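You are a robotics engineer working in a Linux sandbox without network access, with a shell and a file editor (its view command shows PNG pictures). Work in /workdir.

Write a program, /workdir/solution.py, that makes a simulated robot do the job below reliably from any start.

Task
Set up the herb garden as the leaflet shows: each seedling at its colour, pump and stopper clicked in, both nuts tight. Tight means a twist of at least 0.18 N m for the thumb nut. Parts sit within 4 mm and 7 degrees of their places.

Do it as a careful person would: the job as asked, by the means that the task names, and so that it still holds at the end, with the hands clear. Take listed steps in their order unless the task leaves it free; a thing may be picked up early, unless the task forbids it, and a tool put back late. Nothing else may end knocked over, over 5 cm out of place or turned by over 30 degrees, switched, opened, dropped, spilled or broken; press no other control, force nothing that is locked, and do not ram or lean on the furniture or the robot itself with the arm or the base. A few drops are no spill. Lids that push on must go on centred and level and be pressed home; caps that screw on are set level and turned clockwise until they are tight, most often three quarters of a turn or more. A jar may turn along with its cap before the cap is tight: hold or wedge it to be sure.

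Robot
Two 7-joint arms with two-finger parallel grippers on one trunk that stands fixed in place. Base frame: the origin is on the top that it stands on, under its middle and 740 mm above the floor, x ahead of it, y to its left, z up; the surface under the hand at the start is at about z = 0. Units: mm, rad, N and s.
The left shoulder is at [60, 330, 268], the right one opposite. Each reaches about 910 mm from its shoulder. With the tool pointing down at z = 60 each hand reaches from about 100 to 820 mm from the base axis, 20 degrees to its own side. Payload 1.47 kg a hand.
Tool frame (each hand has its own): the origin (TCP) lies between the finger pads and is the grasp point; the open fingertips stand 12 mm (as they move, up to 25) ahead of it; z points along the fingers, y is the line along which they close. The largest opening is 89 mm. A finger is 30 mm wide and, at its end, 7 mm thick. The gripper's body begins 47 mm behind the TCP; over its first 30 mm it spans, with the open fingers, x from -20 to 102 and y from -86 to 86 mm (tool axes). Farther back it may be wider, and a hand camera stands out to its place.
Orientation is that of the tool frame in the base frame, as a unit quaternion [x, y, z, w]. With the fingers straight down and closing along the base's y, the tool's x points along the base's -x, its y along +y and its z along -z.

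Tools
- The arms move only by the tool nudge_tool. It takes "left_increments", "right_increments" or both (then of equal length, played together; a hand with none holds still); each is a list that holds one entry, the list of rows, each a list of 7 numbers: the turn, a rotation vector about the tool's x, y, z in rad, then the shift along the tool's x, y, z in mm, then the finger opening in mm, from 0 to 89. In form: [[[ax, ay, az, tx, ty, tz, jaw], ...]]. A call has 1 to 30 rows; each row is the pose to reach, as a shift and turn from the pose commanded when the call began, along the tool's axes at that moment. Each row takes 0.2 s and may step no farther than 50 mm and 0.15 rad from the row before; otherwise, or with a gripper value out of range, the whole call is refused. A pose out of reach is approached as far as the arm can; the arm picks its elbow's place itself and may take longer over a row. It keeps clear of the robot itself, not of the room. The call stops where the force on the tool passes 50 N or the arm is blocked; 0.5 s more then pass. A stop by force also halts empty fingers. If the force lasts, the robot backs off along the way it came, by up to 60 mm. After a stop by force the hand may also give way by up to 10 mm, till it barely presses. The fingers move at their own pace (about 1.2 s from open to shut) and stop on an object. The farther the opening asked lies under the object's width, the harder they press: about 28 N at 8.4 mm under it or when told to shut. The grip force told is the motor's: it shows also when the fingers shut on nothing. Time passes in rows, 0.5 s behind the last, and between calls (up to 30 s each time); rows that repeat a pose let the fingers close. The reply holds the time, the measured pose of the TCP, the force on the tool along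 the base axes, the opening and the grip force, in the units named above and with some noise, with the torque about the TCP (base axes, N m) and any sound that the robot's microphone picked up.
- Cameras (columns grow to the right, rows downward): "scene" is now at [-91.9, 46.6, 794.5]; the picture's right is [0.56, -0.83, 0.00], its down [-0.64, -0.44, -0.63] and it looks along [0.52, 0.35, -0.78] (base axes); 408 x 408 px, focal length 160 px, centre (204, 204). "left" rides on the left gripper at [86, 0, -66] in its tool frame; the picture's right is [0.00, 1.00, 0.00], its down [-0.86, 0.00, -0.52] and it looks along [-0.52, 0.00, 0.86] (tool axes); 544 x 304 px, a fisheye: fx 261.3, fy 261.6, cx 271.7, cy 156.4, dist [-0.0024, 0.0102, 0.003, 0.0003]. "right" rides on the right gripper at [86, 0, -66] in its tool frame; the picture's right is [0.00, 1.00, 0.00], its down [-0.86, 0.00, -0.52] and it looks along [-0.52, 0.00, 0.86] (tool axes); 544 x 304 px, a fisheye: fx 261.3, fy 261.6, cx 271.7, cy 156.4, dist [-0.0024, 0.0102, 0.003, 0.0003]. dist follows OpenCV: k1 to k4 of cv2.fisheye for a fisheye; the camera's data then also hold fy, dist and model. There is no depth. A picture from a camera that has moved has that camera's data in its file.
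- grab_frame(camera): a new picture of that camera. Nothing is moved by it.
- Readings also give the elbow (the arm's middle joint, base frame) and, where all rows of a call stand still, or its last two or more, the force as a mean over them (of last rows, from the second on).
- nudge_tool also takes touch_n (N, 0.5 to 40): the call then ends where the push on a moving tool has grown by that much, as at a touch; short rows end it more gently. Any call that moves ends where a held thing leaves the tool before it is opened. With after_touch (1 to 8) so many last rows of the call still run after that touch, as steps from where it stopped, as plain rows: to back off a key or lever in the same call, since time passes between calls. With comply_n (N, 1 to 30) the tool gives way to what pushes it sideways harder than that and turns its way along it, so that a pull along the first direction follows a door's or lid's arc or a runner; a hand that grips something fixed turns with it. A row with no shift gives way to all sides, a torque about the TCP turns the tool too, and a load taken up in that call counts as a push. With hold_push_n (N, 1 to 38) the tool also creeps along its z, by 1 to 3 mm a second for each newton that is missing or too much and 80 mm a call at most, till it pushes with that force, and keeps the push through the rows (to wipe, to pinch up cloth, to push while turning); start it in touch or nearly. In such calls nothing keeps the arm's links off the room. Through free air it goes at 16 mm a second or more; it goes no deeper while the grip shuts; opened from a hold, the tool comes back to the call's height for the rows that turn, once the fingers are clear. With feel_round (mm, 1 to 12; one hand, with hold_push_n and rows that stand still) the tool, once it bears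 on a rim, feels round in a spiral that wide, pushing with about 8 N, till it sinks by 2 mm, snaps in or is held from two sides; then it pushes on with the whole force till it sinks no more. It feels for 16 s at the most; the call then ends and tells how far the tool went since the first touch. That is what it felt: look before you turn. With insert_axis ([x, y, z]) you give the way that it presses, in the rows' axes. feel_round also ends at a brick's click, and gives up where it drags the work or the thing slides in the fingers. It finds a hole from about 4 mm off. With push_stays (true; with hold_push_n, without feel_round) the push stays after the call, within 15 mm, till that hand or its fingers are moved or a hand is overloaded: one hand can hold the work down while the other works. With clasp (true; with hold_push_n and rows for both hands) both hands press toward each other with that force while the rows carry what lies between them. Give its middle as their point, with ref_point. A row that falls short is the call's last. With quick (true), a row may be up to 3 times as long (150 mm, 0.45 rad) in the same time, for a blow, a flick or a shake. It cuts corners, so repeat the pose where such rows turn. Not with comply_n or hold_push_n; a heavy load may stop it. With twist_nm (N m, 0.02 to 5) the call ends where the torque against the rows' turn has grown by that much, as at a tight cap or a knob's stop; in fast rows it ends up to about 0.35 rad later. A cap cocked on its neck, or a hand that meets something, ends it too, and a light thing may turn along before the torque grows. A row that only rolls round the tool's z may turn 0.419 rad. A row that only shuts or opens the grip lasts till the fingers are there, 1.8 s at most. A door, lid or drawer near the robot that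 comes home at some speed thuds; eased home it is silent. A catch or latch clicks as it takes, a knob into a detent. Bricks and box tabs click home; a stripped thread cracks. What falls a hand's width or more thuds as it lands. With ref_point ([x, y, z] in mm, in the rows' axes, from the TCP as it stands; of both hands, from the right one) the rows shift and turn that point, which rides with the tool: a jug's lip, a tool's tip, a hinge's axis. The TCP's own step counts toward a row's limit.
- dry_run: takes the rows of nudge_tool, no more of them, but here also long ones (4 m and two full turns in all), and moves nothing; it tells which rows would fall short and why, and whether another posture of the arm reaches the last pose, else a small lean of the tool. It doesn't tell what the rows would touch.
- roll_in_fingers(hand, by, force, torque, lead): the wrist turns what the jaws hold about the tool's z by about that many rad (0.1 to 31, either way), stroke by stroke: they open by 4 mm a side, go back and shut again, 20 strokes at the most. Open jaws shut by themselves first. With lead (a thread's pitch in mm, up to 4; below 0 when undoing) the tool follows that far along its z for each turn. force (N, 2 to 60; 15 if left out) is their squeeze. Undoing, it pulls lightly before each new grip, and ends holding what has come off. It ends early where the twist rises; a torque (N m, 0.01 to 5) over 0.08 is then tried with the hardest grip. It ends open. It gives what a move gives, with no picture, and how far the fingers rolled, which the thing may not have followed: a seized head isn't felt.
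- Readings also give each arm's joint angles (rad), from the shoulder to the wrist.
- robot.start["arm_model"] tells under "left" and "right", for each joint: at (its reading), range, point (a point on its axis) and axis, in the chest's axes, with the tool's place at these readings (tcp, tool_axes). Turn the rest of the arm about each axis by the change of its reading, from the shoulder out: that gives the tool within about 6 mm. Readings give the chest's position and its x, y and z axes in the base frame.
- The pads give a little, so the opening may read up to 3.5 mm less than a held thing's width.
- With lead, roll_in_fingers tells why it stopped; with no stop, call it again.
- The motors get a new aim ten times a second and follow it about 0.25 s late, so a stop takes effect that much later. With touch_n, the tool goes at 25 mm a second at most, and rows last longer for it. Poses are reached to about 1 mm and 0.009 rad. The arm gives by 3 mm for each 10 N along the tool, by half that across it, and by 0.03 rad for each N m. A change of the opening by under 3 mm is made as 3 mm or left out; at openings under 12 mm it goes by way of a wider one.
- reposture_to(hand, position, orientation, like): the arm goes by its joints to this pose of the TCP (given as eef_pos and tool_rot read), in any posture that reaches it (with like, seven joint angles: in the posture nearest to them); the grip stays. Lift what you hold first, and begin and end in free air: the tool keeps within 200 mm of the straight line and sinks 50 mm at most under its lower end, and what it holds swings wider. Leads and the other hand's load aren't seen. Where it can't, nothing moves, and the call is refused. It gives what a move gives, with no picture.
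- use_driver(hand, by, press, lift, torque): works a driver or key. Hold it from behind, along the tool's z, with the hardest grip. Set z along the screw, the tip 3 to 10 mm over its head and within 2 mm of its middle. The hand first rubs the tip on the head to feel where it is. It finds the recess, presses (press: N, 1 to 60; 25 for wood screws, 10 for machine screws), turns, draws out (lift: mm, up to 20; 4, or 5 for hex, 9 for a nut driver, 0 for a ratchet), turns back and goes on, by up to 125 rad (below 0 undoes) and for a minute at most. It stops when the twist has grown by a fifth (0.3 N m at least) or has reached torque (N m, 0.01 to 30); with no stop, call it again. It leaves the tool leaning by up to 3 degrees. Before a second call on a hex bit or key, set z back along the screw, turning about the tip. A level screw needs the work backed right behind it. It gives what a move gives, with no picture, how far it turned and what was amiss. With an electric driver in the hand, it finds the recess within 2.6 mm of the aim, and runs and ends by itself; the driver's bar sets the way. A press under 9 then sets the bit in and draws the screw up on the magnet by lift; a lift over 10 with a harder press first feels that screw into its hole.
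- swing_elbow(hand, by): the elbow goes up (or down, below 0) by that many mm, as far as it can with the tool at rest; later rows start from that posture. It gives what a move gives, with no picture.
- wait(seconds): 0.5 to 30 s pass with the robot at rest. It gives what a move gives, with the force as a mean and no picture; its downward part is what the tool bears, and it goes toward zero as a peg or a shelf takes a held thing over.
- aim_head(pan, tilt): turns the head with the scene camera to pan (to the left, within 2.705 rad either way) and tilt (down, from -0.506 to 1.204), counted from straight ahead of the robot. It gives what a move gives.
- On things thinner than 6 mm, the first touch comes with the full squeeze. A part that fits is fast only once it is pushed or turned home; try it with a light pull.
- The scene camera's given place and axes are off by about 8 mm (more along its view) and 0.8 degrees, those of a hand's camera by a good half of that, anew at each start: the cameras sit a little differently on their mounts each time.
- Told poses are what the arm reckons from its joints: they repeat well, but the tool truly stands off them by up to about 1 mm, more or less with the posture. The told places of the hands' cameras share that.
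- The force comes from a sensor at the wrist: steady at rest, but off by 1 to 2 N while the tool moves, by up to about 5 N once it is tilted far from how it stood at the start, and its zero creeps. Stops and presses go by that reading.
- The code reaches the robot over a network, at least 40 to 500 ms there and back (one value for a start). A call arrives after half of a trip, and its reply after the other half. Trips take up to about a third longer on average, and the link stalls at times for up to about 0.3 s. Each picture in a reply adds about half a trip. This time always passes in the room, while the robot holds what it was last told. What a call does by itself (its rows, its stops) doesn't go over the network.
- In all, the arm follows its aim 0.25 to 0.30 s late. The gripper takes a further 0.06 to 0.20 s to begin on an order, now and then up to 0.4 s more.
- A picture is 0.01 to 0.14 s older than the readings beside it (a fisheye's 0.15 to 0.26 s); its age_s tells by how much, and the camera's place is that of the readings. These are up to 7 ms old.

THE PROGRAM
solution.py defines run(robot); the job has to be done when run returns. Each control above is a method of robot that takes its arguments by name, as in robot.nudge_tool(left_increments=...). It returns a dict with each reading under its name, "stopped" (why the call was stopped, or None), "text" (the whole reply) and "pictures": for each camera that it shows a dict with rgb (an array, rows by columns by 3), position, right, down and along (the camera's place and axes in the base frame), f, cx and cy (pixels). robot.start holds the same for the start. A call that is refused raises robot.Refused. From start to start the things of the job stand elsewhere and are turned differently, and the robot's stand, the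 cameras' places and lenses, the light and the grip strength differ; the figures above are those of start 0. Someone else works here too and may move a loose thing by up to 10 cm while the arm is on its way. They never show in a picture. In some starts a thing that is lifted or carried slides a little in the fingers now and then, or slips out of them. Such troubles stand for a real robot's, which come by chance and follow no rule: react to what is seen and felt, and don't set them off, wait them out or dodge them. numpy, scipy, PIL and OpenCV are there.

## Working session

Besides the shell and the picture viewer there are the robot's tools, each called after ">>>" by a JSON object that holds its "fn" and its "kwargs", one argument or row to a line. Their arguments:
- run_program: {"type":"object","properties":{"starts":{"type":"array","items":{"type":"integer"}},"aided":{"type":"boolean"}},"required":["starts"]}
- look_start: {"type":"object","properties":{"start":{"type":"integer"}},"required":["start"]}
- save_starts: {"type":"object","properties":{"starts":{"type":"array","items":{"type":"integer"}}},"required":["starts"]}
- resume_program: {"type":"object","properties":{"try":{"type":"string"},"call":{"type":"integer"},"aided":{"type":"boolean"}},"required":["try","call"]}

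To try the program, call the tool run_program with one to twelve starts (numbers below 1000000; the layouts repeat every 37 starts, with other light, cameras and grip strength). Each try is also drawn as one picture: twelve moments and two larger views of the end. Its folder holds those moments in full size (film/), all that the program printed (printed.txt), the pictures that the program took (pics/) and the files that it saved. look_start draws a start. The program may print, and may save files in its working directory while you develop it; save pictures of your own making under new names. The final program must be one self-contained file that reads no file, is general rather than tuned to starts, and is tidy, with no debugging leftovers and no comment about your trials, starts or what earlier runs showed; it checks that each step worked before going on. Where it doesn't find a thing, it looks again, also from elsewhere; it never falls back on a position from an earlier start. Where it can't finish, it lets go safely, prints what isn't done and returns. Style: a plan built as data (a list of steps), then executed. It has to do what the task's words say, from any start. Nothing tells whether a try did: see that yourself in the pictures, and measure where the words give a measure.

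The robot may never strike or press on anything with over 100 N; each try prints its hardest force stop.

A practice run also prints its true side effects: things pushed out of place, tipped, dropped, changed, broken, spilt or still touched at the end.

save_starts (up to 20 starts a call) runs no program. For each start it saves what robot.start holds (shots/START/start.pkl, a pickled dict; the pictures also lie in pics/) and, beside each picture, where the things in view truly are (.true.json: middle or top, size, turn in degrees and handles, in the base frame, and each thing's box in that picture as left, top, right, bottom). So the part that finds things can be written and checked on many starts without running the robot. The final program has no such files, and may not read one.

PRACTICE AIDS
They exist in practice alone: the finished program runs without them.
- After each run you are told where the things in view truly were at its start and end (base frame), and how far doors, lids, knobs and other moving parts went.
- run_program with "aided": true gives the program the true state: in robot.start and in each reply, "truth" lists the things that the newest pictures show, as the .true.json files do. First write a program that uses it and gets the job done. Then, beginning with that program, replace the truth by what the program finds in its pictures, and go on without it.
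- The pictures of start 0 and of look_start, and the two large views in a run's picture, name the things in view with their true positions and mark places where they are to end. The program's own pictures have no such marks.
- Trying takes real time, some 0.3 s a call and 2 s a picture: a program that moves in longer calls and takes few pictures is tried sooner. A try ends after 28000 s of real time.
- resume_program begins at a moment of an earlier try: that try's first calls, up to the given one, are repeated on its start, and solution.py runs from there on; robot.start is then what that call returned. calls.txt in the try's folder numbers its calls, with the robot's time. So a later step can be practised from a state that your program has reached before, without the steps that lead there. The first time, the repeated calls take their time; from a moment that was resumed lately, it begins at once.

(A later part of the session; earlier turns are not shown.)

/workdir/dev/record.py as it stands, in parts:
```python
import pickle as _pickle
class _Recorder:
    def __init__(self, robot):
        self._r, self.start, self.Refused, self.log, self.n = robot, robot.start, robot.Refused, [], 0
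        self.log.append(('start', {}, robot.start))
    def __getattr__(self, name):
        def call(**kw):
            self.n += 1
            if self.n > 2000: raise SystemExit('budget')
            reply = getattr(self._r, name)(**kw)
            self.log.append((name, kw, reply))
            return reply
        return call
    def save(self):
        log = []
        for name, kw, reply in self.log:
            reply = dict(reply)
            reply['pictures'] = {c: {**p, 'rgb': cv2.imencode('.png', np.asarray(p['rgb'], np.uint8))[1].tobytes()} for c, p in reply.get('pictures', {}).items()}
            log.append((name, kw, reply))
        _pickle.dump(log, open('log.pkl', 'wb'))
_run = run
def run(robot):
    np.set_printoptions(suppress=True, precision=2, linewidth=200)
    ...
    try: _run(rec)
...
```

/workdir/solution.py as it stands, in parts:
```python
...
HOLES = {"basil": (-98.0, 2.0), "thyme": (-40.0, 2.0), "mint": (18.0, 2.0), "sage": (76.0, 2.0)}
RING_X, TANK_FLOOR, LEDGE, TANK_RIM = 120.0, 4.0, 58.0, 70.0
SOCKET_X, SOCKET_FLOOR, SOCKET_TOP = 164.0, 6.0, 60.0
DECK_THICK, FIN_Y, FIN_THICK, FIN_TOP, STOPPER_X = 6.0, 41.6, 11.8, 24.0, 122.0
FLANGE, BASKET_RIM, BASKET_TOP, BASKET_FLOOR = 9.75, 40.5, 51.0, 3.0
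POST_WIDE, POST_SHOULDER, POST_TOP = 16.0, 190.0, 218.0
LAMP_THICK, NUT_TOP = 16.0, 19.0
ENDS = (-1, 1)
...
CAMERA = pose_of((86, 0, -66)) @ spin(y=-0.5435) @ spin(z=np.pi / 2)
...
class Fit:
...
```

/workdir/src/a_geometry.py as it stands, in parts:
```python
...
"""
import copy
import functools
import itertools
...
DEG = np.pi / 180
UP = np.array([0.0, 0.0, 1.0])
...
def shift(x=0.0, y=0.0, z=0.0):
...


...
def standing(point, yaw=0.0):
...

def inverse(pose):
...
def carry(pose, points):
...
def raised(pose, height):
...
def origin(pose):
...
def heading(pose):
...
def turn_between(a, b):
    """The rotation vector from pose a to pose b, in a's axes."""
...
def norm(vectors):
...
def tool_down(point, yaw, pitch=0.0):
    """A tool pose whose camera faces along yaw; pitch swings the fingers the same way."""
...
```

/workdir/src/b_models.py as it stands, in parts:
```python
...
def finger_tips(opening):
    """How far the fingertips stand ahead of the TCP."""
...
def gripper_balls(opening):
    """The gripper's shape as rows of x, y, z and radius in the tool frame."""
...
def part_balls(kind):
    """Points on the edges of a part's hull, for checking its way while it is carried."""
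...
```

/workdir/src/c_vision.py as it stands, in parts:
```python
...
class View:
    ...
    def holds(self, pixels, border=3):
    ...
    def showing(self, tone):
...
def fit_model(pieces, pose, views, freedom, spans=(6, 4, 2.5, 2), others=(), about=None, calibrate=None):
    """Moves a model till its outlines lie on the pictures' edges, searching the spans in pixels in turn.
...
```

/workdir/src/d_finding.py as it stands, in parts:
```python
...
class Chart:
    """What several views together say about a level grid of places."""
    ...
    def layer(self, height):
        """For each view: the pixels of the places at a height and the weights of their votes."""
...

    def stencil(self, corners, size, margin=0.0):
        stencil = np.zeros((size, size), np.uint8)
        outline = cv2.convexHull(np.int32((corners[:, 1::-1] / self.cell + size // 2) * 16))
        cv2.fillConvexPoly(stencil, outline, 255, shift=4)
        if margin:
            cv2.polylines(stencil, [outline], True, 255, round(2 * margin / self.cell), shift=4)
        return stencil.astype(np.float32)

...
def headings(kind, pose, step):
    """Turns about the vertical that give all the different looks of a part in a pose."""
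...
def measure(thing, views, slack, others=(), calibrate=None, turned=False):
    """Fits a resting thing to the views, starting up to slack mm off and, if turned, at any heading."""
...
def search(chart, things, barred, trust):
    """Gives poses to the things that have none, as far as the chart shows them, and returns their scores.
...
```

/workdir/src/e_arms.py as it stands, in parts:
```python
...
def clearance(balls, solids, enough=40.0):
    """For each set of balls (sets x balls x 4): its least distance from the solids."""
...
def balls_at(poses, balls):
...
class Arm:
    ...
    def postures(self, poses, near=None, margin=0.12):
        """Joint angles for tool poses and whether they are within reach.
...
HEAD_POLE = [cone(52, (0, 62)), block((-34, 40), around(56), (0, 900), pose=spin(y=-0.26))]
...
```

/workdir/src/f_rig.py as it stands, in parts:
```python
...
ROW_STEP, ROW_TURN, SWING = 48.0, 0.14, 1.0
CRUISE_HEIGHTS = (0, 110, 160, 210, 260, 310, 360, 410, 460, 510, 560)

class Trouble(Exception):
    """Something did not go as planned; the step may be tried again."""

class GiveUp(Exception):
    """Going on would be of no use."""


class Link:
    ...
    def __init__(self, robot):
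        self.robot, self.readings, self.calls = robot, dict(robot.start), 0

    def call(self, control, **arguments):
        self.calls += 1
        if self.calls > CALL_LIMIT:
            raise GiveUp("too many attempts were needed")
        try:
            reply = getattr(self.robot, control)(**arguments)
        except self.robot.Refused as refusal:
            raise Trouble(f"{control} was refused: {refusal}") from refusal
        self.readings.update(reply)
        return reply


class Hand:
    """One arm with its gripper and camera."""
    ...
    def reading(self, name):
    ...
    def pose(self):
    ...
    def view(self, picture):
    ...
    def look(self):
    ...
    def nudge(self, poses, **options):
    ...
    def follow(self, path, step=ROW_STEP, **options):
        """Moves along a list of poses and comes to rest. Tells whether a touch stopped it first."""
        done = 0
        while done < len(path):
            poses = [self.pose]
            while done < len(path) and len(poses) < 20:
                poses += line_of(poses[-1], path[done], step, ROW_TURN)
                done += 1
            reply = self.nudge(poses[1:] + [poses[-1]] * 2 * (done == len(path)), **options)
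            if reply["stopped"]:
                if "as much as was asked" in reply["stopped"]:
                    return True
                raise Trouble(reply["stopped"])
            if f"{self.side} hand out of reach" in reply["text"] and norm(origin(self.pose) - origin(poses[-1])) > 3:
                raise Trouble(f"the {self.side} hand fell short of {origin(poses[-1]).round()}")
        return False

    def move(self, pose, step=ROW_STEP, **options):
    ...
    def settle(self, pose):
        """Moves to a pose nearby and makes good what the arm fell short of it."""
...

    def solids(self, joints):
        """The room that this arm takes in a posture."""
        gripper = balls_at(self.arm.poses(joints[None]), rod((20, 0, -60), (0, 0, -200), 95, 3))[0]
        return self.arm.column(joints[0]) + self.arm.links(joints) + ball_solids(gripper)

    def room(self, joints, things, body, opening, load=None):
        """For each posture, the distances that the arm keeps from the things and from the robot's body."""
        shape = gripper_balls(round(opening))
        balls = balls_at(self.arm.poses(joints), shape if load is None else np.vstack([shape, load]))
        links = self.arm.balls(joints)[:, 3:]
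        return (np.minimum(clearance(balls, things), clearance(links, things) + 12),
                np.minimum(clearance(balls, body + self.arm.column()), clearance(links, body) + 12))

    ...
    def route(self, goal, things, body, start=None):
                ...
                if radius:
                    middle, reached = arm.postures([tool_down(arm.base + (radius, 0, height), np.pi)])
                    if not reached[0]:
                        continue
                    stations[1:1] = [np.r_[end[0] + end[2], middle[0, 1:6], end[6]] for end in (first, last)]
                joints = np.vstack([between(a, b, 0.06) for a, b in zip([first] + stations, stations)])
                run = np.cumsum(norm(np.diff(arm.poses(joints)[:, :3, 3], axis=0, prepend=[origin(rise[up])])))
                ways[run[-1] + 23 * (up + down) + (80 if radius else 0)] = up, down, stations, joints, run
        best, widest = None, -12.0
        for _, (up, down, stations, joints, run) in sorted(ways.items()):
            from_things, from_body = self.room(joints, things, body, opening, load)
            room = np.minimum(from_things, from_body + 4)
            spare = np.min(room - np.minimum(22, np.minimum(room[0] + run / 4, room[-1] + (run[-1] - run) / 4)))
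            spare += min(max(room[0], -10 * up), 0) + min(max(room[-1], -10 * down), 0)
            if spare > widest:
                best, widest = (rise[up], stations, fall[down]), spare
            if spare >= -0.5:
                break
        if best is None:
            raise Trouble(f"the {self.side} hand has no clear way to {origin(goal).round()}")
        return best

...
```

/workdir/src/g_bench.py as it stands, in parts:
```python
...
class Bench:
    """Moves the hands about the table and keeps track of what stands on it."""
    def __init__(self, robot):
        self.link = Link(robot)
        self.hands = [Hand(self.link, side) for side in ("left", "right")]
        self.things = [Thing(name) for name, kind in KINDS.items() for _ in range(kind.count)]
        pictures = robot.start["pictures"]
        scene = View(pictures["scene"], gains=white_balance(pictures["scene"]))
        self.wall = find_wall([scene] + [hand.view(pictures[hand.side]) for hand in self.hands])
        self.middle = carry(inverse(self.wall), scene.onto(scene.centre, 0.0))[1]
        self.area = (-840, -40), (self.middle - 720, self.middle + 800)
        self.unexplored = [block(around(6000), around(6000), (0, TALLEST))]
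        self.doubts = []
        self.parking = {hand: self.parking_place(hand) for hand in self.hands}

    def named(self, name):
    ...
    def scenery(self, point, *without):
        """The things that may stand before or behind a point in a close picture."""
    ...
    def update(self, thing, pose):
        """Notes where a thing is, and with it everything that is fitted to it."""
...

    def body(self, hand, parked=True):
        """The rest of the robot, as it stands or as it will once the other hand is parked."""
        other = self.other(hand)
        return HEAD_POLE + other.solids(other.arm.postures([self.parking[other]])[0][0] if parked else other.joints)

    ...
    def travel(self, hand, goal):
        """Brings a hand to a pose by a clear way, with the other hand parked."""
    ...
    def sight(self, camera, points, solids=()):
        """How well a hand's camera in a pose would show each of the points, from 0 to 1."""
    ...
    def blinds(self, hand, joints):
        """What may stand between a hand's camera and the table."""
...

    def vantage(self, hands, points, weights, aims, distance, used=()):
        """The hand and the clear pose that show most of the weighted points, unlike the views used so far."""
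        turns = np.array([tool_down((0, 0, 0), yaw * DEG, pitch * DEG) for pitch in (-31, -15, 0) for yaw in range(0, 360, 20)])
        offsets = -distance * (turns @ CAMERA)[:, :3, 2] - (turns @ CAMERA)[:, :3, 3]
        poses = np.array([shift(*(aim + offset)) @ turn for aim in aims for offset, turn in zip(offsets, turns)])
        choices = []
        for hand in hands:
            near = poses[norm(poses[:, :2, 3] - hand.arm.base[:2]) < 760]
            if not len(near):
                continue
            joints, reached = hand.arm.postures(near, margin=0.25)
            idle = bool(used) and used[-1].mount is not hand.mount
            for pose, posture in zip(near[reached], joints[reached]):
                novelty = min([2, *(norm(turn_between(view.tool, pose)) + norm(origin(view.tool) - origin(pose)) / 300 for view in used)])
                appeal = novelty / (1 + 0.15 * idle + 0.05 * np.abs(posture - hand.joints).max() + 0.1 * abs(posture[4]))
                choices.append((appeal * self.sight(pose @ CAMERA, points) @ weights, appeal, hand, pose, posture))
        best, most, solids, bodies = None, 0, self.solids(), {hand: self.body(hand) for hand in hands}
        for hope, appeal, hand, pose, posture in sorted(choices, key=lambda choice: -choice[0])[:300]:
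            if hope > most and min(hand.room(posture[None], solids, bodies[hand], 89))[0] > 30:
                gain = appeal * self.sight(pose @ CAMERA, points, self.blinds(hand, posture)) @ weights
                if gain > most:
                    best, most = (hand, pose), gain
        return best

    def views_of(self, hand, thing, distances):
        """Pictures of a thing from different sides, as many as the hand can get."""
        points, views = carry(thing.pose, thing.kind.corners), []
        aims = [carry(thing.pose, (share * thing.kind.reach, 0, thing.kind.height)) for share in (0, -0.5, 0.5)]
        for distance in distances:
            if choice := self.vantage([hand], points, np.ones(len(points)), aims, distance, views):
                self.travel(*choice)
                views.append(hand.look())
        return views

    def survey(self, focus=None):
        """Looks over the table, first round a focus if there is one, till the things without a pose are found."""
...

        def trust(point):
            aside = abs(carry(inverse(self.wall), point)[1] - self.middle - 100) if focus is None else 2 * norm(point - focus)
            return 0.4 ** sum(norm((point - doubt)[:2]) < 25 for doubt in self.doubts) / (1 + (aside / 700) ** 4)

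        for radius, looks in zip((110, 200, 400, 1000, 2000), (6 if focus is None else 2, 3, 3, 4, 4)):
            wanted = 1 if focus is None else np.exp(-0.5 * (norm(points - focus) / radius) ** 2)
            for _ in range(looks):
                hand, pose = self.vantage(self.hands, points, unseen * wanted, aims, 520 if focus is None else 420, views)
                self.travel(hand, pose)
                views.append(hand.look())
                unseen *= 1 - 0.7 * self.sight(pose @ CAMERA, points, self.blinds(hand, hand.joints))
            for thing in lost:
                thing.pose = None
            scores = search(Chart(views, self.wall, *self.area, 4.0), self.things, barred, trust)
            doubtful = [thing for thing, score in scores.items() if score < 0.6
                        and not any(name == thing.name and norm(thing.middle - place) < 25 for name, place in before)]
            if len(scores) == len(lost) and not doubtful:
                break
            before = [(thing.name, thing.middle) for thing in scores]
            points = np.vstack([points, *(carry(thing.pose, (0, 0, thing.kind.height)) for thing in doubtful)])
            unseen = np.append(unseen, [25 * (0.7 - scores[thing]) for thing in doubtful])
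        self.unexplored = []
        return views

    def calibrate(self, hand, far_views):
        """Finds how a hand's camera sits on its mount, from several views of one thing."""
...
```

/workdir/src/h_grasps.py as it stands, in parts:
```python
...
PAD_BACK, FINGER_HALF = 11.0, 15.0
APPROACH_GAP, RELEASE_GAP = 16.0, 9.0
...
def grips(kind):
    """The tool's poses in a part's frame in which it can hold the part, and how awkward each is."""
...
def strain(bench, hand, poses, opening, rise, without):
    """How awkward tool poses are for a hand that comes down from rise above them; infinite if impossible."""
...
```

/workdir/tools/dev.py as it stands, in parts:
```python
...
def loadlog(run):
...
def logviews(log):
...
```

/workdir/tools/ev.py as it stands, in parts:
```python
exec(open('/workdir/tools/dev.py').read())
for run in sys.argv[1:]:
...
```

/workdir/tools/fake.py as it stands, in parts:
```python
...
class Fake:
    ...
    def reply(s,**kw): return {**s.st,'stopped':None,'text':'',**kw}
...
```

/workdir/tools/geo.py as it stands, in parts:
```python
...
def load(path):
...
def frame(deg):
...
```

```bash
cd /workdir; python3 - <<'E'
import json,glob,collections
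S=collections.defaultdict(set)
for f in glob.glob('shots/*/pics/*.true.json'):
    j=json.load(open(f))
    for t in j['things']: S[t['name']].add((tuple(t['size']),tuple(t['foot_top_z'])))
for k,v in S.items(): print(k,len(v),sorted(v)[:2])
print(j.keys())
E
grep -h -i "snap\|heard" runs/0*/printed.txt | cut -c1-260 | head -8; cat dev/exp1.py | sed -n 1,52p | cut -c1-200
```

```text
herb garden tank 1 [((356.0, 117.0, 70.0), (0.0, 70.0))]
planting deck 8 [((290.0, 106.0, 24.0), (0.0, 24.0)), ((290.0, 106.0, 24.0), (0.0, 44.0))]
net basket 1 [((46.0, 46.0, 51.0), (0.0, 51.0))]
basil seedling 2 [((33.0, 33.0, 86.0), (0.0, 86.0)), ((33.0, 33.0, 86.0), (4.0, 90.0))]
thyme seedling 2 [((33.0, 33.0, 86.0), (0.0, 86.0)), ((33.0, 33.0, 86.0), (4.0, 90.0))]
mint seedling 2 [((33.0, 33.0, 86.0), (0.0, 86.0)), ((33.0, 33.0, 86.0), (4.0, 90.0))]
sage seedling 2 [((33.0, 33.0, 86.0), (0.0, 86.0)), ((33.0, 33.0, 86.0), (4.0, 90.0))]
lamp post 1 [((16.0, 16.0, 218.0), (6.0, 224.0))]
grow lamp 4 [((360.0, 46.0, 16.0), (0.0, 33.0)), ((360.0, 46.0, 16.0), (0.0, 38.0))]
water pump 2 [((34.0, 34.0, 46.0), (0.0, 34.0)), ((34.0, 34.0, 46.0), (0.0, 46.0))]
thumb nut 1 [((28.0, 28.0, 19.0), (0.0, 19.0))]
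filler stopper 1 [((26.0, 26.0, 25.0), (0.0, 25.0))]
dict_keys(['time_s', 'things'])
press30: t=56.8 p=[181.  184.8  43.6] F=[-1.8, -11.2, 29.3] M=[-0.28, 0.17, 0.01] w=33.5 g=28.1 stop=None {'heard': 'snap'}
def tr(b,name,k=0):
    return [t for t in b.st['truth'] if name in t['name']][k]
def Dk(x,y,z): 
    a=D(0.8); return np.array([346.3+x*np.cos(a)-y*np.sin(a),347.3+x*np.sin(a)+y*np.cos(a),14+z])
def via(b,h,p,R):
    if not b.jump(h,p,R): b.go(h,p,R)
def near(b,name,p):
    ts=[t for t in b.st['truth'] if name in t['name']]
    if ts:
        t=min(ts,key=lambda t:np.linalg.norm(np.array(t['centre'])-p)); print('   truth',t['name'],t['centre'],t['yaw'],t['tilt'],t['foot_top_z'])
def run(robot):
    global TC,TY
    b=Bot2(robot); h='left'; TC=np.array([241,77.9,0]); TY=D(120.35)
    R=down(D(0.8),D(25)); w=12; zt=R[:,2]
    zc=13.5+tip(w)*np.cos(D(25))+15*np.sin(D(25))
    p=Dk(-30,41.6,zc); R=down(D(180.8),D(-25))
    b.go(h,[389,45,400]); via(b,h,p-zt*100+Z*200,R); b.grip(h,26); b.go(h,p-zt*100,R,touch_n=10); b.snap(h,'d0')
    b.go(h,p-zt*30,R,touch_n=10); b.go(h,p,R,step=10,touch_n=6); show(b,h,'at deck'); b.snap(h,'d1')
    b.grip(h,0); show(b,h,'grip'); b.go(h,p+Z*15,R,step=5,hold=2); show(b,h,'lift'); b.snap(h,'d2'); truth(b,'planting')
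    b.go(h,p+[0,-30,60],R);b.go(h,p+[0,-30,290],R,hold=2); show(b,h,'lift'); b.snap(h,'d3'); truth(b,'planting')
    R=down(TY+np.pi,D(-25)); p=T(-30,41.6,58+zc)
    b.go(h,[330,150,330],down(D(240),D(-25))); b.go(h,p+Z*220,R); b.go(h,p+Z*30,R,hold=2); b.snap(h,'d4'); truth(b,'planting'); show(b,h,'over'); print(b.st['left_joint angles'])
    b.go(h,p-Z*8,R,step=2,touch_n=4); show(b,h,'touch'); print('want',p); b.snap(h,'d5'); truth(b,'planting')
    b.grip(h,24); show(b,h,'open'); b.go(h,b.pos(h)+Z*200,hold=2); b.snap(h,'d6'); truth(b,'planting'); truth(b,'tank')
    via(b,h,[150,650,380],down(D(180))); h='right'
    R=down(D(77+180)); p=np.array([358,-212.6,13+25.])
    via(b,h,p+Z*200,R); b.grip(h,30); b.go(h,p+Z*30,R,hold=2); b.snap(h,'s0'); b.go(h,p,R,step=10,touch_n=6); show(b,h,'at stopper')
    b.grip(h,0); show(b,h,'grip'); b.go(h,p+Z*200,R,hold=2); b.snap(h,'s1'); truth(b,'stopper')
    R=down(D(200)); p=T(122,0,64-9.75+38)
    via(b,h,p+Z*150,R); b.go(h,p+Z*18,R,hold=2); b.snap(h,'s2'); b.go(h,p-Z*3,R,step=2,touch_n=4); show(b,h,'touch'); print('want',p)
    for f in(8,14,20,26,32,38):
        r=press(b,h,f); show(b,h,f'press{f}')
        if r.get('heard'): break
    b.snap(h,'s3'); b.go(h,b.pos(h),R); b.grip(h,30); b.go(h,b.pos(h)+Z*120,hold=2); b.snap(h,'s4'); truth(b,'stopper'); truth(b,'planting'); truth(b,'tank')
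    for k,(c,x) in enumerate([((394,-470),-98),((168,-217),-40),((580,-257),18)]):
        bear=np.arctan2(c[1]+330,c[0]-60); R=down(bear+np.pi); p=np.array([*c,41.5+tip(47)])
        if k==1: R=down(bear+np.pi,D(20)); p=p+[0,0,4]-R[:,2]*[20,20,0]
        via(b,h,p+Z*200,R)
        b.grip(h,62); b.go(h,p+Z*30,R,hold=2); b.snap(h,f'b{k}0'); b.go(h,p,R,step=10,touch_n=6); show(b,h,'at basket')
        b.grip(h,[45,43,30,45][k]); show(b,h,'grip'); b.go(h,p+Z*200,R,hold=2); b.snap(h,f'b{k}1'); near(b,'basket',b.pos(h))
        dR=Rot.from_euler('z',TY+np.pi/2-bear-np.pi).as_matrix(); R=dR@R; p=T(x,2,64-40.5)+dR@(p-[*c,0])
        via(b,h,p+Z*200,R); b.go(h,p+Z*50,R,hold=2); b.snap(h,f'b{k}2'); b.go(h,p-Z*3,R,step=4,touch_n=4); show(b,h,'touch'); print('want',p)
        b.grip(h,54); b.go(h,b.pos(h)+Z*120,hold=2); b.snap(h,f'b{k}3'); near(b,'basket',b.pos(h))
    for k,(n,c,x) in enumerate([('basil',(352,-355,4),-98),('thyme',(244,-355,4),-40),('mint',(515,-468,0),18)]):
        R=down(np.pi); p=np.array(c)+[0,0,52+tip(33)]
        if k<2: R=down(np.pi/2)
        via(b,h,p+Z*200,R)
        b.grip(h,56); b.go(h,p+Z*50,R,hold=2); b.snap(h,f'h{k}0'); b.go(h,p,R,step=10,touch_n=6); show(b,h,'at '+n)
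        b.grip(h,[32,30,20][k]); show(b,h,'grip'); b.go(h,p+Z*200,R,hold=2); b.snap(h,f'h{k}1'); near(b,n,b.pos(h))
        R=down(TY+np.pi); p=T(x,2,26+52+tip(33))
        via(b,h,p+Z*200,R); b.go(h,p+Z*55,R,hold=2); b.snap(h,f'h{k}2'); b.go(h,p-Z*6,R,step=4,touch_n=3); show(b,h,'touch'); print('want',p); near(b,n,b.pos(h))
        b.grip(h,46); b.go(h,b.pos(h)+Z*120,hold=2); b.snap(h,f'h{k}3'); near(b,n,b.pos(h))
```

```bash
cd /workdir; python3 - <<'E'
p='/workdir/src/f_rig.py'; s=open(p).read()
old=s[s.index("        best, widest = None, -12.0"):s.index("        if best is None:")]
new='''        best, widest = None, -12.0
        for _, (up, down, stations, joints, run) in sorted(ways.items()):
            from_things, from_body = self.room(joints, things, body, opening, load)
            room = np.minimum(from_things, from_body + 4)
            wanted = np.minimum(22, np.minimum(max(room[0], 0) + run / 4, max(room[-1], 0) + (run[-1] - run) / 4))
            lowest = balls_at(arm.poses(joints), self.shape(opening, load))[..., 2].min()
            spare = min(np.min(room - wanted), (lowest - CLUTTER) / 10)
            if spare > widest:
                best, widest = (rise[up], stations, fall[down]), spare
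            if spare >= -0.5:
                break
'''
s=s.replace(old,new)
s=s.replace('''        shape = gripper_balls(round(opening))
        balls = balls_at(self.arm.poses(joints), shape if load is None else np.vstack([shape, load]))
''','''        balls = balls_at(self.arm.poses(joints), self.shape(opening, load))
''')
s=s.replace('''    def room(self, joints''','''    @staticmethod
    def shape(opening, load):
        return gripper_balls(round(opening)) if load is None else np.vstack([gripper_balls(round(opening)), load])

    def room(self, joints''')
s=s.replace("CRUISE_HEIGHTS =","CLUTTER = 70.0\nCRUISE_HEIGHTS =")
s=s.replace('''        self.readings.update(reply)
''','''        self.readings.update(reply)
        self.sounds += reply.get("heard", "")
''').replace("self.robot, self.readings, self.calls = robot, dict(robot.start), 0",'self.robot, self.readings, self.calls, self.sounds = robot, dict(robot.start), 0, ""')
open(p,'w').write(s)

p='/workdir/src/g_bench.py'; s=open(p).read()
s=s.replace('''    def body(self, hand''','''    def relocate(self, thing, pose):
        """Notes that a thing has moved together with whatever it is fitted to."""
        if thing.base:
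            self.relocate(thing.base, pose @ inverse(thing.seat))
        else:
            self.update(thing, pose)

    def body(self, hand''')
s=s.replace('''            scores = search(Chart(views, self.wall, *self.area, 4.0), self.things, barred, trust)
''','''            chart = Chart(views, self.wall, *self.area, 4.0)
            scores = search(chart, self.things, barred, trust)
''')
s=s.replace('''        self.unexplored = []
        return views''','''        if focus is None:
            self.unexplored, self.spots = [], chart.bare_spots()
        return views''')
s=s.replace("        self.doubts = []\n","        self.doubts, self.spots = [], np.zeros((0, 3))\n")
open(p,'w').write(s)

p='/workdir/src/d_finding.py'; s=open(p).read()
s=s.replace('''    def stencil(self''','''    def bare_spots(self):
        """Places on a coarse grid, as rows of x, y and the radius of bare table round them."""
        votes = sum(weight * (view.showing("wood")[pixels] - 0.6) for view, (pixels, weight) in zip(self.views, self.layer(0)))
        radius = ndimage.distance_transform_edt(np.pad(ndimage.binary_closing(votes > 0.02), 1))[1:-1, 1:-1] * self.cell
        return np.dstack([self.grid[..., :2], radius])[::8, ::8].reshape(-1, 3)

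    def stencil(self''')
open(p,'w').write(s)
E
cat >> src/h_grasps.py <<'E'


def headroom(kind):
    """How far above its grip a hand has a part clear of its fingers and in sight."""
    return kind.height - min(kind.holds) + 32


@dataclass
class Goal:
    """Where a part is to be let go of, coming down from rise above; with upright, by a tool that is not pitched."""
    pose: np.ndarray
    rise: float
    upright: bool = False


@dataclass
class Grasp:
    """A hand, a thing, the turn that stands for the thing's pose and the tool's pose in that turned frame."""
    cost: float
    hand: Hand
    thing: Thing
    turn: np.ndarray
    grip: np.ndarray

    @property
    def tool(self):
        return self.thing.pose @ self.turn @ self.grip


def leaving(bench, hand, thing, pose, held):
    """The cost of picking a thing up from a pose, for each of its turns and each of the grips held."""
    kind = thing.kind
    return strain(bench, hand, pose @ kind.turns[:, None] @ held, kind.width + APPROACH_GAP, headroom(kind), [thing])


def arriving(bench, hand, thing, goal, held):
    """The same for setting it down at a goal."""
    kind = thing.kind
    costs = strain(bench, hand, goal.pose @ kind.turns[:, None] @ held, kind.width + RELEASE_GAP, goal.rise, [thing])
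    return costs + np.where(goal.upright & (held[:, 2, 2] > -0.99), np.inf, 0)


def best_grasp(bench, things, goal, hands, stay=0.0):
    """The least awkward way to take one of the things to a goal, if any. stay weighs a turn of the tool."""
    kind, found = things[0].kind, []
    for hand in hands:
        held, costs = grips(kind)
        costs = costs + arriving(bench, hand, things[0], goal, held).min(0)
        held, costs = held[np.isfinite(costs)], costs[np.isfinite(costs)]
        for thing in things if len(held) else ():
            likeness = np.einsum("tgab,ab->tg", (thing.pose @ kind.turns[:, None] @ held)[..., :3, :3], hand.pose[:3, :3])
            total = costs + leaving(bench, hand, thing, thing.pose, held) + stay * np.sqrt(np.abs(3 - likeness))
            turn, grip = np.unravel_index(np.argmin(total), total.shape)
            found.append(Grasp(total[turn, grip], hand, thing, kind.turns[turn], held[grip]))
    return min((grasp for grasp in found if np.isfinite(grasp.cost)), key=lambda grasp: grasp.cost, default=None)


def staging(bench, things, goal):
    """For things that no one grasp takes to a goal: one of them and where to stand it for a second grasp."""
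    kind = things[0].kind
    held, costs = grips(kind)
    last = {hand: costs + arriving(bench, hand, things[0], goal, held).min(0) for hand in bench.hands}
    found = []
    for thing in things:
        first = {hand: costs + leaving(bench, hand, thing, thing.pose, held).min(0) for hand in bench.hands}
        for spot in bench.free_spots(thing, origin(goal.pose)):
            cost = 0
            for ends in (first, last):
                usable = {hand: np.isfinite(ends[hand]) for hand in ends}
                cost += min(np.min(ends[hand][usable[hand]] + leaving(bench, hand, thing, spot, held[usable[hand]]), initial=np.inf)
                            for hand in ends)
            if np.isfinite(cost):
                found.append((cost + norm(origin(spot) - thing.middle) / 300, thing, Goal(spot, headroom(kind))))
            if len(found) >= 6 * (1 + things.index(thing)):
                break
    if not found:
        raise Trouble(f"no hand can take the {things[0].name} to its place")
    return min(found, key=lambda choice: choice[0])[1:]
E
python3 - <<'E'
p='/workdir/src/g_bench.py'; s=open(p).read()
s=s.replace('''    def body(self, hand''','''    def free_spots(self, thing, towards):
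        """Upright poses for a thing on the bare table, well apart and the handiest first."""
        kind = thing.kind
        spots = self.spots[self.spots[:, 2] > min(kind.reach + 30, 110)] * (1, 1, 0)
        detour = norm(spots - thing.middle) + 0.5 * norm(spots - towards) + 2 * np.maximum(norm(spots) - 500, 0)
        yaws = headings(kind, np.eye(4), np.pi / 4)
        balls, solids, chosen = part_balls(kind), self.solids(thing)[1:], []
        for spot in spots[np.argsort(detour)]:
            if len(chosen) < 30 and all(norm(spot - other) > 60 for other in chosen):
                poses = np.array([standing(spot, yaw) for yaw in yaws])
                clear = poses[clearance(balls_at(poses, balls), solids + HEAD_POLE) > 30]
                chosen += [spot] * bool(len(clear))
                yield from clear

    def body(self, hand''')
open(p,'w').write(s)
E
cat > src/i_job.py <<'E'
# ---------------------------------------------------------------- handling parts

SLIDE = np.array([4, 0.7, 4, 0.02, 0.12, 0.02])
SEEN = 0.25


class Worker:
    """Picks parts up, carries them and lets go of them."""

    def __init__(self, bench):
        self.bench = bench

    def hover(self, hand, tool, height):
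        """Brings a hand to a height above a tool pose, or as near to that as it reaches."""
        bench = self.bench
        poses = np.array([raised(tool, height * share) for share in (1, 0.85, 0.7, 0.55)])
        joints, reached = hand.arm.postures(poses)
        goal = poses[np.argmax(reached & (hand.room(joints, [], bench.body(hand), hand.width)[1] > 3))]
        if norm((origin(goal) - origin(hand.pose))[:2]) < 20 and norm(turn_between(goal, hand.pose)) < 0.3:
            hand.move(goal)
        else:
            bench.travel(hand, goal)

    def locate(self, thing, views, slack, turned=False):
        fit = measure(thing, views, slack, self.bench.scenery(thing.middle, thing), turned=turned)
        note("locate", thing, fit)
        if fit.quality < SEEN:
            raise Trouble(f"the {thing.name} is not where it was")
        self.bench.relocate(thing, fit.pose)

    def fetch(self, things, goal):
        """Takes one of the things into a hand that can bring it to a goal, by way of the table if need be."""
        grasp = best_grasp(self.bench, things, goal, self.bench.hands)
        if grasp is None:
            thing, spot = staging(self.bench, things, goal)
            hand = self.pick(best_grasp(self.bench, [thing], spot, self.bench.hands), spot)
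            self.stand(hand, spot)
            grasp = best_grasp(self.bench, [thing], goal, self.bench.hands)
        return self.pick(grasp, goal)

    def pick(self, grasp, goal):
        if grasp is None:
            raise Trouble("the part is out of reach")
        hand, thing, kind = grasp.hand, grasp.thing, grasp.thing.kind
        note("pick", grasp)
        hand.grip(kind.width + APPROACH_GAP)
        views = []
        for height, slack in ((headroom(kind) + 70, 14), (headroom(kind), 4)):
            self.hover(hand, grasp.tool, height)
            views.append(hand.look())
            self.locate(thing, views, slack, turned=len(views) == 1)
            grasp = best_grasp(self.bench, [thing], goal, [hand], stay=3)
            if grasp is None:
                raise Trouble(f"the {thing.name} needs another grasp")
        self.hover(hand, grasp.tool, headroom(kind) - 22)
        if hand.move(grasp.tool, step=5, touch_n=6) and hand.pose[2, 3] > grasp.tool[2, 3] + 2:
            raise Trouble(f"the fingers met something at the {thing.name}")
        hand.grip(kind.width - kind.squeeze)
        note("gripped", hand, grasp.tool)
        if not hand.holds(kind):
            raise Trouble(f"the fingers missed the {thing.name}")
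        hand.load, hand.load_pose = thing, inverse(hand.pose) @ thing.pose @ grasp.turn
        hand.load_pose[1, 3] = inverse(grasp.grip)[1, 3]
        hand.move(raised(hand.pose, 12), step=4)
        hand.move(raised(hand.pose, headroom(kind) - 12), step=20)
        note("lifted", hand)
        return hand

    def check_load(self, hand, view):
        """Finds how the load sits in the fingers now."""
        thing, tool = hand.load, hand.pose
        if not hand.holds(thing.kind):
            raise Trouble(f"the {thing.name} has slipped out of the fingers")
        pads = tool @ shift(z=finger_tips(hand.width) - PAD_BACK)
        fit = fit_model(thing.kind.model, tool @ hand.load_pose, [view], SLIDE, (10, 6, 4, 2.5, 2),
                        self.bench.scenery(origin(tool)), pads)
        note("load", hand, fit)
        if fit.quality > SEEN:
            hand.load_pose = inverse(tool) @ fit.pose
            view.screens[-1] = thing.kind.model, fit.pose

    def aim(self, hand, goal):
        """The turn of a goal's pose at which a hand best sets down its load."""
        kind = hand.load.kind
        costs = arriving(self.bench, hand, hand.load, Goal(goal.pose, goal.rise), inverse(hand.load_pose)[None])[:, 0]
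        if not np.isfinite(costs.min()):
            raise Trouble(f"the {hand.load.name} cannot reach its place as it is held")
        return kind.turns[np.argmin(costs)]

    def release(self, hand):
        thing = hand.load
        thing.pose, hand.load = hand.pose @ hand.load_pose, None
        hand.grip(max(hand.width + RELEASE_GAP, 16))
        hand.move(raised(hand.pose, headroom(thing.kind)), step=15)
        return thing

    def stand(self, hand, spot):
        """Stands the load on the table."""
        place = spot.pose @ self.aim(hand, spot)
        self.hover(hand, place @ inverse(hand.load_pose), spot.rise)
        self.check_load(hand, hand.look())
        tool = place @ inverse(hand.load_pose)
        hand.move(raised(tool, 8), step=5, touch_n=4)
        hand.move(raised(tool, -5), step=1.5, touch_n=3)
        note("stood", hand, tool)
        thing = self.release(hand)
        thing.pose = standing(origin(thing.pose) * (1, 1, 0), heading(thing.pose))
E
python3 - <<'E'
p='/workdir/src/f_rig.py'; s=open(p).read()
s=s.replace('''    def solids(self, joints)''','''    def holds(self, kind):
        return self.reading("grip_force") > 5 and max(kind.width - 4, self.opening + 0.8, 3) < self.width < kind.width + 3

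    def solids(self, joints)''')
open(p,'w').write(s)
E
cat > dev/notes.py <<'E'
_B=[]
def _f(v,n=1): return '['+' '.join(f'{x:.{n}f}' for x in v)+']'
def _d(a,b): return _f(carry(inverse(a),origin(b)))+_f(turn_between(a,b)/DEG)
_out=open('notes.txt','w')
def note(what,*a):
    L=_B[0].link; s=f'{L.calls:4d} {L.readings["time_s"]:5.0f} {what} '
    if what=='locate': s+=f'{a[0].name} q{a[1].quality:.2f} n{a[1].count} {_d(a[0].pose,a[1].pose)} at {_f(origin(a[1].pose))} sp{_f(a[1].spread*[1,1,1,57,57,57])}'
    elif what=='pick': g=a[0]; s+=f'{g.thing.name} {g.hand.side} c{g.cost:.1f} pitch {np.degrees(np.arccos(-g.grip[2,2].clip(-1,1))):.0f} at {_f(origin(g.thing.pose))}'
    elif what=='load': h,f=a; s+=f'{h.load.name} q{f.quality:.2f} n{f.count} {_d(h.pose@h.load_pose,f.pose)} sp{_f(f.spread*[1,1,1,57,57,57])}'
    elif a and isinstance(a[0],Hand):
        h=a[0]; s+=f'{h.side} p{_f(origin(h.pose))} F{_f(h.reading("contact_force"))} M{_f(h.reading("moment"),2)} w{h.width} g{h.reading("grip_force")}'+(f' off{_f(origin(h.pose)-origin(a[1]))}' if len(a)>1 else '')+' '+' '.join(map(str,a[2:]))
    else: s+=' '.join(map(str,a))
    _out.write(s+'\n'); _out.flush()
_init=Bench.__init__
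def _binit(self,robot): _init(self,robot); _B[:]=[self]
Bench.__init__=_binit
def extra(r): return {k:v for k,v in r.items() if not k.startswith(('left_','right_','chest','head','time_s','pictures','text','truth','stops so far')) and v}
E
python3 - <<'E'
import pickle,glob,numpy as np
out={}
for run in ['014_start37','014_start71','014_start57','014_start51','014_start64','015_start6','015_start23']:
    k=int(run.split('start')[1])%37
    out[k]=pickle.load(open(f'/workdir/runs/{run}/things.pkl','rb'))
    st=pickle.load(open(f'/workdir/shots/{k}/start.pkl','rb')); print(k,st['left_eef_pos'],st['right_eef_pos'],st['head pan, tilt'])
    log=pickle.load(open(f'/workdir/runs/{run}/log.pkl','rb')); st=log[0][2]; print(k,st['left_eef_pos'],st['right_eef_pos'],st['head pan, tilt'])
E
```

```text
0 [68.1, 730.4, 306.9] [389.8, 39.4, 336.0] [0.6, 0.892]
0 [68.0, 730.0, 256.5] [388.8, 45.5, 350.4] [0.637, 1.023]
34 [346.0, 183.1, 335.4] [376.5, -106.6, 338.9] [0.152, 1.169]
34 [429.6, 251.6, 284.3] [427.7, -176.5, 302.6] [0.215, 1.138]
20 [376.4, 108.3, 340.2] [420.2, -329.6, 273.9] [0.264, 1.091]
20 [379.0, 99.8, 344.7] [399.8, -232.8, 323.0] [0.283, 1.14]
14 [405.1, 419.5, 263.3] [384.5, 76.3, 334.0] [0.845, 1.131]
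14 [373.2, 402.5, 352.8] [390.7, 35.4, 288.0] [0.805, 1.086]
27 [377.3, 428.2, 327.8] [389.9, 36.4, 294.4] [0.695, 1.107]
27 [361.1, 461.5, 331.9] [462.6, 3.1, 297.4] [0.642, 1.119]
6 [462.2, -19.8, 329.4] [374.2, -531.4, 297.6] [-0.241, 1.014]
6 [462.2, -19.8, 329.4] [374.2, -531.4, 297.6] [-0.241, 1.014]
23 [447.1, 119.2, 283.5] [549.7, -330.2, 284.0] [0.29, 1.105]
23 [447.1, 119.2, 283.5] [549.7, -330.2, 284.0] [0.29, 1.105]
```

```bash
cd /workdir; cat > src/j_steps.py <<'E'
# ---------------------------------------------------------------- the steps of the leaflet

def lower(hand, tool, start):
    """Lowers the load from a height above a tool pose till it bears. Returns how far above the pose that is."""
    hand.settle(raised(tool, start))
    hand.move(raised(tool, -5), step=1.5, touch_n=4)
    note("lowered", hand, tool)
    return hand.pose[2, 3] - tool[2, 3]


def feel(hand, force, radius):
    down = (hand.pose[:3, :3].T @ -UP).tolist()
    reply = hand.nudge([hand.pose] * 2, hold_push_n=force, feel_round=radius, insert_axis=down)
    note("felt", hand, hand.pose, extra(reply))


def click_in(hand, tool, start):
    if lower(hand, tool, start) > 5:
        feel(hand, 10, 4)
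    hand.link.sounds = ""
    for _ in range(8):
        reply = hand.nudge([raised(hand.pose, -k) for k in (1, 2, 2, 2)])
        note("press", hand, tool, extra(reply))
        if hand.link.sounds or hand.reading("contact_force")[2] > 40:
            break
    for _ in range(3):
        force = hand.reading("contact_force")[2]
        if force > 4:
            hand.move(raised(hand.pose, 0.3 * force), step=3)
            note("eased", hand, tool)


def set_in(hand, tool, start):
    for _ in range(2):
        if lower(hand, tool, start) < 3:
            return
        feel(hand, 8, 4)
        if hand.pose[2, 3] - tool[2, 3] < 3:
            return
        start = hand.pose[2, 3] - tool[2, 3]
        tool = raised(hand.pose, -start)
    raise Trouble("it does not go in")


def drop_in(hand, tool, start):
    hand.settle(raised(tool, start))
    if hand.move(tool, step=4, touch_n=4):
        note("touched", hand, tool)


def screw_on(hand, tool, start):
    lower(hand, tool, start)
    for _ in range(4):
        reply = hand.link.call("roll_in_fingers", hand=hand.side, by=31, force=20, torque=0.25, lead=1.0)
        note("rolled", hand, tool, extra(reply), hand.joints)
        if reply["stopped"]:
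            break


@dataclass
class Step:
    """One part and its seat on a base; the heights above the seat for pictures and for the slow way in."""
    part: str
    base: str
    seat: np.ndarray
    looks: tuple
    start: float
    fit: object
    drop: float = 0.0


PLAN = [
    Step("pump", "tank", shift(RING_X, 0, TANK_FLOOR), (85, 22), 12, click_in),
    Step("deck", "tank", shift(z=LEDGE), (70, 22), 16, set_in),
    Step("stopper", "deck", shift(STOPPER_X, 0, DECK_THICK - FLANGE), (30,), 13, click_in),
    *(Step("basket", "deck", shift(*hole, DECK_THICK - BASKET_RIM), (45,), 34, drop_in, 10.5) for hole in HOLES.values()),
    *(Step(herb, "deck", shift(*hole, DECK_THICK - BASKET_RIM + BASKET_FLOOR), (65,), 20, set_in) for herb, hole in HOLES.items()),
    *(Step("post", "tank", shift(end * SOCKET_X, 0, SOCKET_FLOOR), (90, 62), 58, set_in) for end in ENDS),
    Step("lamp", "tank", shift(z=SOCKET_FLOOR + POST_SHOULDER), (70, 36), 32, set_in),
    *(Step("nut", "lamp", shift(end * SOCKET_X, 0, LAMP_THICK), (45, 20), 16, screw_on) for end in ENDS),
]


def carry_out(worker, step):
    bench = worker.bench
    base = bench.named(step.base)[0]
    loose = [thing for thing in bench.named(step.part) if thing.base is None]

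    def goal():
        return Goal(raised(base.pose @ step.seat, step.drop), step.looks[0], step.part == "nut")

    hand = worker.fetch(loose, goal())
    turn, views = worker.aim(hand, goal()), []
    for height in step.looks:
        worker.hover(hand, goal().pose @ turn @ inverse(hand.load_pose), height)
        views.append(hand.look())
        worker.check_load(hand, views[-1])
        try:
            worker.locate(base, views, 3)
        except Trouble:
            pass
    try:
        step.fit(hand, goal().pose @ turn @ inverse(hand.load_pose), step.start)
    finally:
        hand.look()
        thing = worker.release(hand)
        thing.base = base
        bench.update(thing, base.pose @ step.seat @ turn)
    worker.hover(hand, hand.pose, 60)
    view = hand.look()
    worker.locate(base, [view], 6)
    fit = measure(thing, [view], 4, bench.scenery(thing.middle, thing))
    note("locate", thing, fit)
    if fit.quality > SEEN:
        bench.update(thing, fit.pose)
E
cat > dev/quick.py <<'E'
import base64,time,traceback
def prepare(robot):
    b=Bench(robot); key=str(robot.start['left_eef_pos'])
    if key in CACHE:
        poses,mounts,spots=_pickle.loads(base64.b64decode(CACHE[key]))
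        for t,p in zip(b.things,poses): t.pose=p
        for h,m in zip(b.hands,mounts): h.mount[:]=m
        b.spots=spots.astype(float); b.unexplored=[]
    else:
        views=b.survey()
        for h in b.hands: b.calibrate(h,views)
        open('cache.txt','w').write(repr(key)+':'+repr(base64.b64encode(_pickle.dumps(([t.pose for t in b.things],[h.mount for h in b.hands],b.spots.astype(np.float16)))))+',\n')
    return b
E
cat > dev/exp5.py <<'E'
def run(robot):
    b=prepare(robot); w=Worker(b)
    for step in PLAN:
        note('STEP',step.part,round(time.process_time()))
        try: carry_out(w,step)
        except Exception as e:
            print(step.part,repr(e)[:150]); note('FAIL',traceback.format_exc(limit=-3) if not isinstance(e,Trouble) else e)
            for h in b.hands:
                if h.load:
                    try: w.release(h)
                    except Trouble: pass
E
cat > tools/build.py <<'E'
import glob,sys
src='\n\n'.join(open(f).read().rstrip('\n')+'\n' for f in sorted(glob.glob('/workdir/src/*.py')))
for extra in sys.argv[1:]:
    if extra.endswith('quick.py'): src+='\n\nCACHE={\n'+''.join(open(f).read() for f in sorted(glob.glob('/workdir/runs/*/cache.txt')))+'}\n'
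    src+='\n\n'+open(extra).read()
open('/workdir/solution.py','w').write(src)
E
python3 - <<'E'
p='/workdir/src/g_bench.py'; s=open(p).read()
s=s.replace('''            if choice := self.vantage([hand], points, np.ones(len(points)), aims, distance, views):
                self.travel(*choice)
                views.append(hand.look())
        return views
''','''            self.snapshot([hand], points, np.ones(len(points)), aims, distance, views)
        return views
''')
s=s.replace('''                hand, pose = self.vantage(self.hands, points, unseen * wanted, aims, 520 if focus is None else 420, views)
                self.travel(hand, pose)
                views.append(hand.look())
                unseen *= 1 - 0.7 * self.sight(pose @ CAMERA, points, self.blinds(hand, hand.joints))
''','''                if hand := self.snapshot(self.hands, points, unseen * wanted, aims, 520 if focus is None else 420, views):
                    unseen *= 1 - 0.7 * self.sight(views[-1].pose, points, self.blinds(hand, hand.joints))
''')
old=s[s.index("    def vantage("):s.index("    def views_of(")]
new='''    def vantages(self, hands, points, weights, aims, distance, used):
        """Hands and clear poses by how much they show of the weighted points, unlike the views used so far."""
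        turns = np.array([tool_down((0, 0, 0), yaw * DEG, pitch * DEG) for pitch in (-31, -15, 0) for yaw in range(0, 360, 20)])
        offsets = -distance * (turns @ CAMERA)[:, :3, 2] - (turns @ CAMERA)[:, :3, 3]
        poses = np.array([shift(*(aim + offset)) @ turn for aim in aims for offset, turn in zip(offsets, turns)])
        choices = []
        for hand in hands:
            near = poses[(norm(poses[:, :2, 3] - hand.arm.base[:2]) < 760) & (poses[:, 0, 3] > -150)]
            if not len(near):
                continue
            joints, reached = hand.arm.postures(near, margin=0.25)
            idle = bool(used) and used[-1].mount is not hand.mount
            for pose, posture in zip(near[reached], joints[reached]):
                novelty = min([2, *(norm(turn_between(view.tool, pose)) + norm(origin(view.tool) - origin(pose)) / 300 for view in used)])
                appeal = novelty / (1 + 0.15 * idle + 0.05 * np.abs(posture - hand.joints).max() + 0.1 * abs(posture[4]))
                choices.append((appeal * self.sight(pose @ CAMERA, points) @ weights, appeal, hand, pose, posture))
        solids, bodies, checked = self.solids(), {hand: self.body(hand) for hand in hands}, []
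        for hope, appeal, hand, pose, posture in sorted(choices, key=lambda choice: -choice[0])[:300]:
            while checked and checked[-1][0] >= hope:
                yield checked.pop()[1:]
            if hope > 0 and min(hand.room(posture[None], solids, bodies[hand], 89))[0] > 30:
                gain = appeal * self.sight(pose @ CAMERA, points, self.blinds(hand, posture)) @ weights
                checked = sorted([*checked, (gain, hand, pose)], key=lambda choice: choice[0])
        yield from (choice[1:] for choice in reversed(checked))

    def snapshot(self, hands, points, weights, aims, distance, views):
        """Adds a picture from the best vantage that a hand can get to, and returns that hand."""
        for hand, pose in itertools.islice(self.vantages(hands, points, weights, aims, distance, views), 8):
            with contextlib.suppress(NoWay):
                self.travel(hand, pose)
                views.append(hand.look())
                return hand
        return None

'''
s=s.replace(old,new); open(p,'w').write(s)
p='/workdir/src/f_rig.py'; s=open(p).read()
s=s.replace('''class GiveUp(''','''class NoWay(Trouble):
    """A hand cannot get to where it was sent."""


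class GiveUp(''').replace('raise Trouble(f"the {self.side} hand has no clear','raise NoWay(f"the {self.side} hand has no clear').replace('raise Trouble(f"{control} was refused','raise NoWay(f"{control} was refused').replace('raise Trouble(f"the {self.side} hand fell short','raise NoWay(f"the {self.side} hand fell short')
open(p,'w').write(s)
p='/workdir/src/a_geometry.py'; s=open(p).read()
s=s.replace("import copy\n","import contextlib\nimport copy\n"); open(p,'w').write(s)
E
python3 tools/build.py dev/notes.py dev/quick.py dev/exp5.py dev/record.py
cat > /tmp/t.py <<'E'
exec(open('/workdir/tools/dev.py').read()); exec(open('/workdir/tools/fake.py').read())
os.chdir('/tmp'); exec(open('/workdir/dev/notes.py').read()); import time,traceback
f=Fake(6); b=Bench(f); b.unexplored=[]
for t,(n,P) in zip(b.things,pickle.load(open('/workdir/runs/015_start6/things.pkl','rb'))): t.pose=P
log=loadlog('015_start6'); V=logviews(log)[:16]
ch=Chart(V,b.wall,*b.area,4.0); b.spots=ch.bare_spots(); print((b.spots[:,2]>50).sum(),len(b.spots))
Hand.look=lambda s:type('V',(),{'screens':[0]})()
measure=lambda thing,*a,**k:Fit(thing.pose,1,1,np.zeros(6)); fit_model=lambda m,p,*a,**k:Fit(p,1,1,np.zeros(6)); Hand.holds=lambda s,k:True
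Fake.roll_in_fingers=lambda s,**k:s.reply()
w=Worker(b)
for step in PLAN:
    t=time.time()
    try: carry_out(w,step)
    except Trouble as e:
        print(e)
        for h in b.hands: h.load=None
    print(step.part,b.link.calls,b.link.readings['time_s'],round(time.time()-t,1))
E
timeout 500 python3 /tmp/t.py
```

```text
288 1200
pump 49 79.4 12.9
deck 68 108.2 0.9
stopper 98 154.0 0.6
basket 117 182.6 2.2
basket 136 211.2 1.7
basket 153 235.8 1.5
basket 172 264.4 1.4
basil 191 296.2 1.3
thyme 210 328.0 1.4
mint 230 361.6 1.2
sage 249 393.4 1.4
post 271 434.4 0.9
post 292 473.6 0.7
lamp 312 505.4 1.1
nut 338 540.0 0.9
nut 361 570.0 1.0
```

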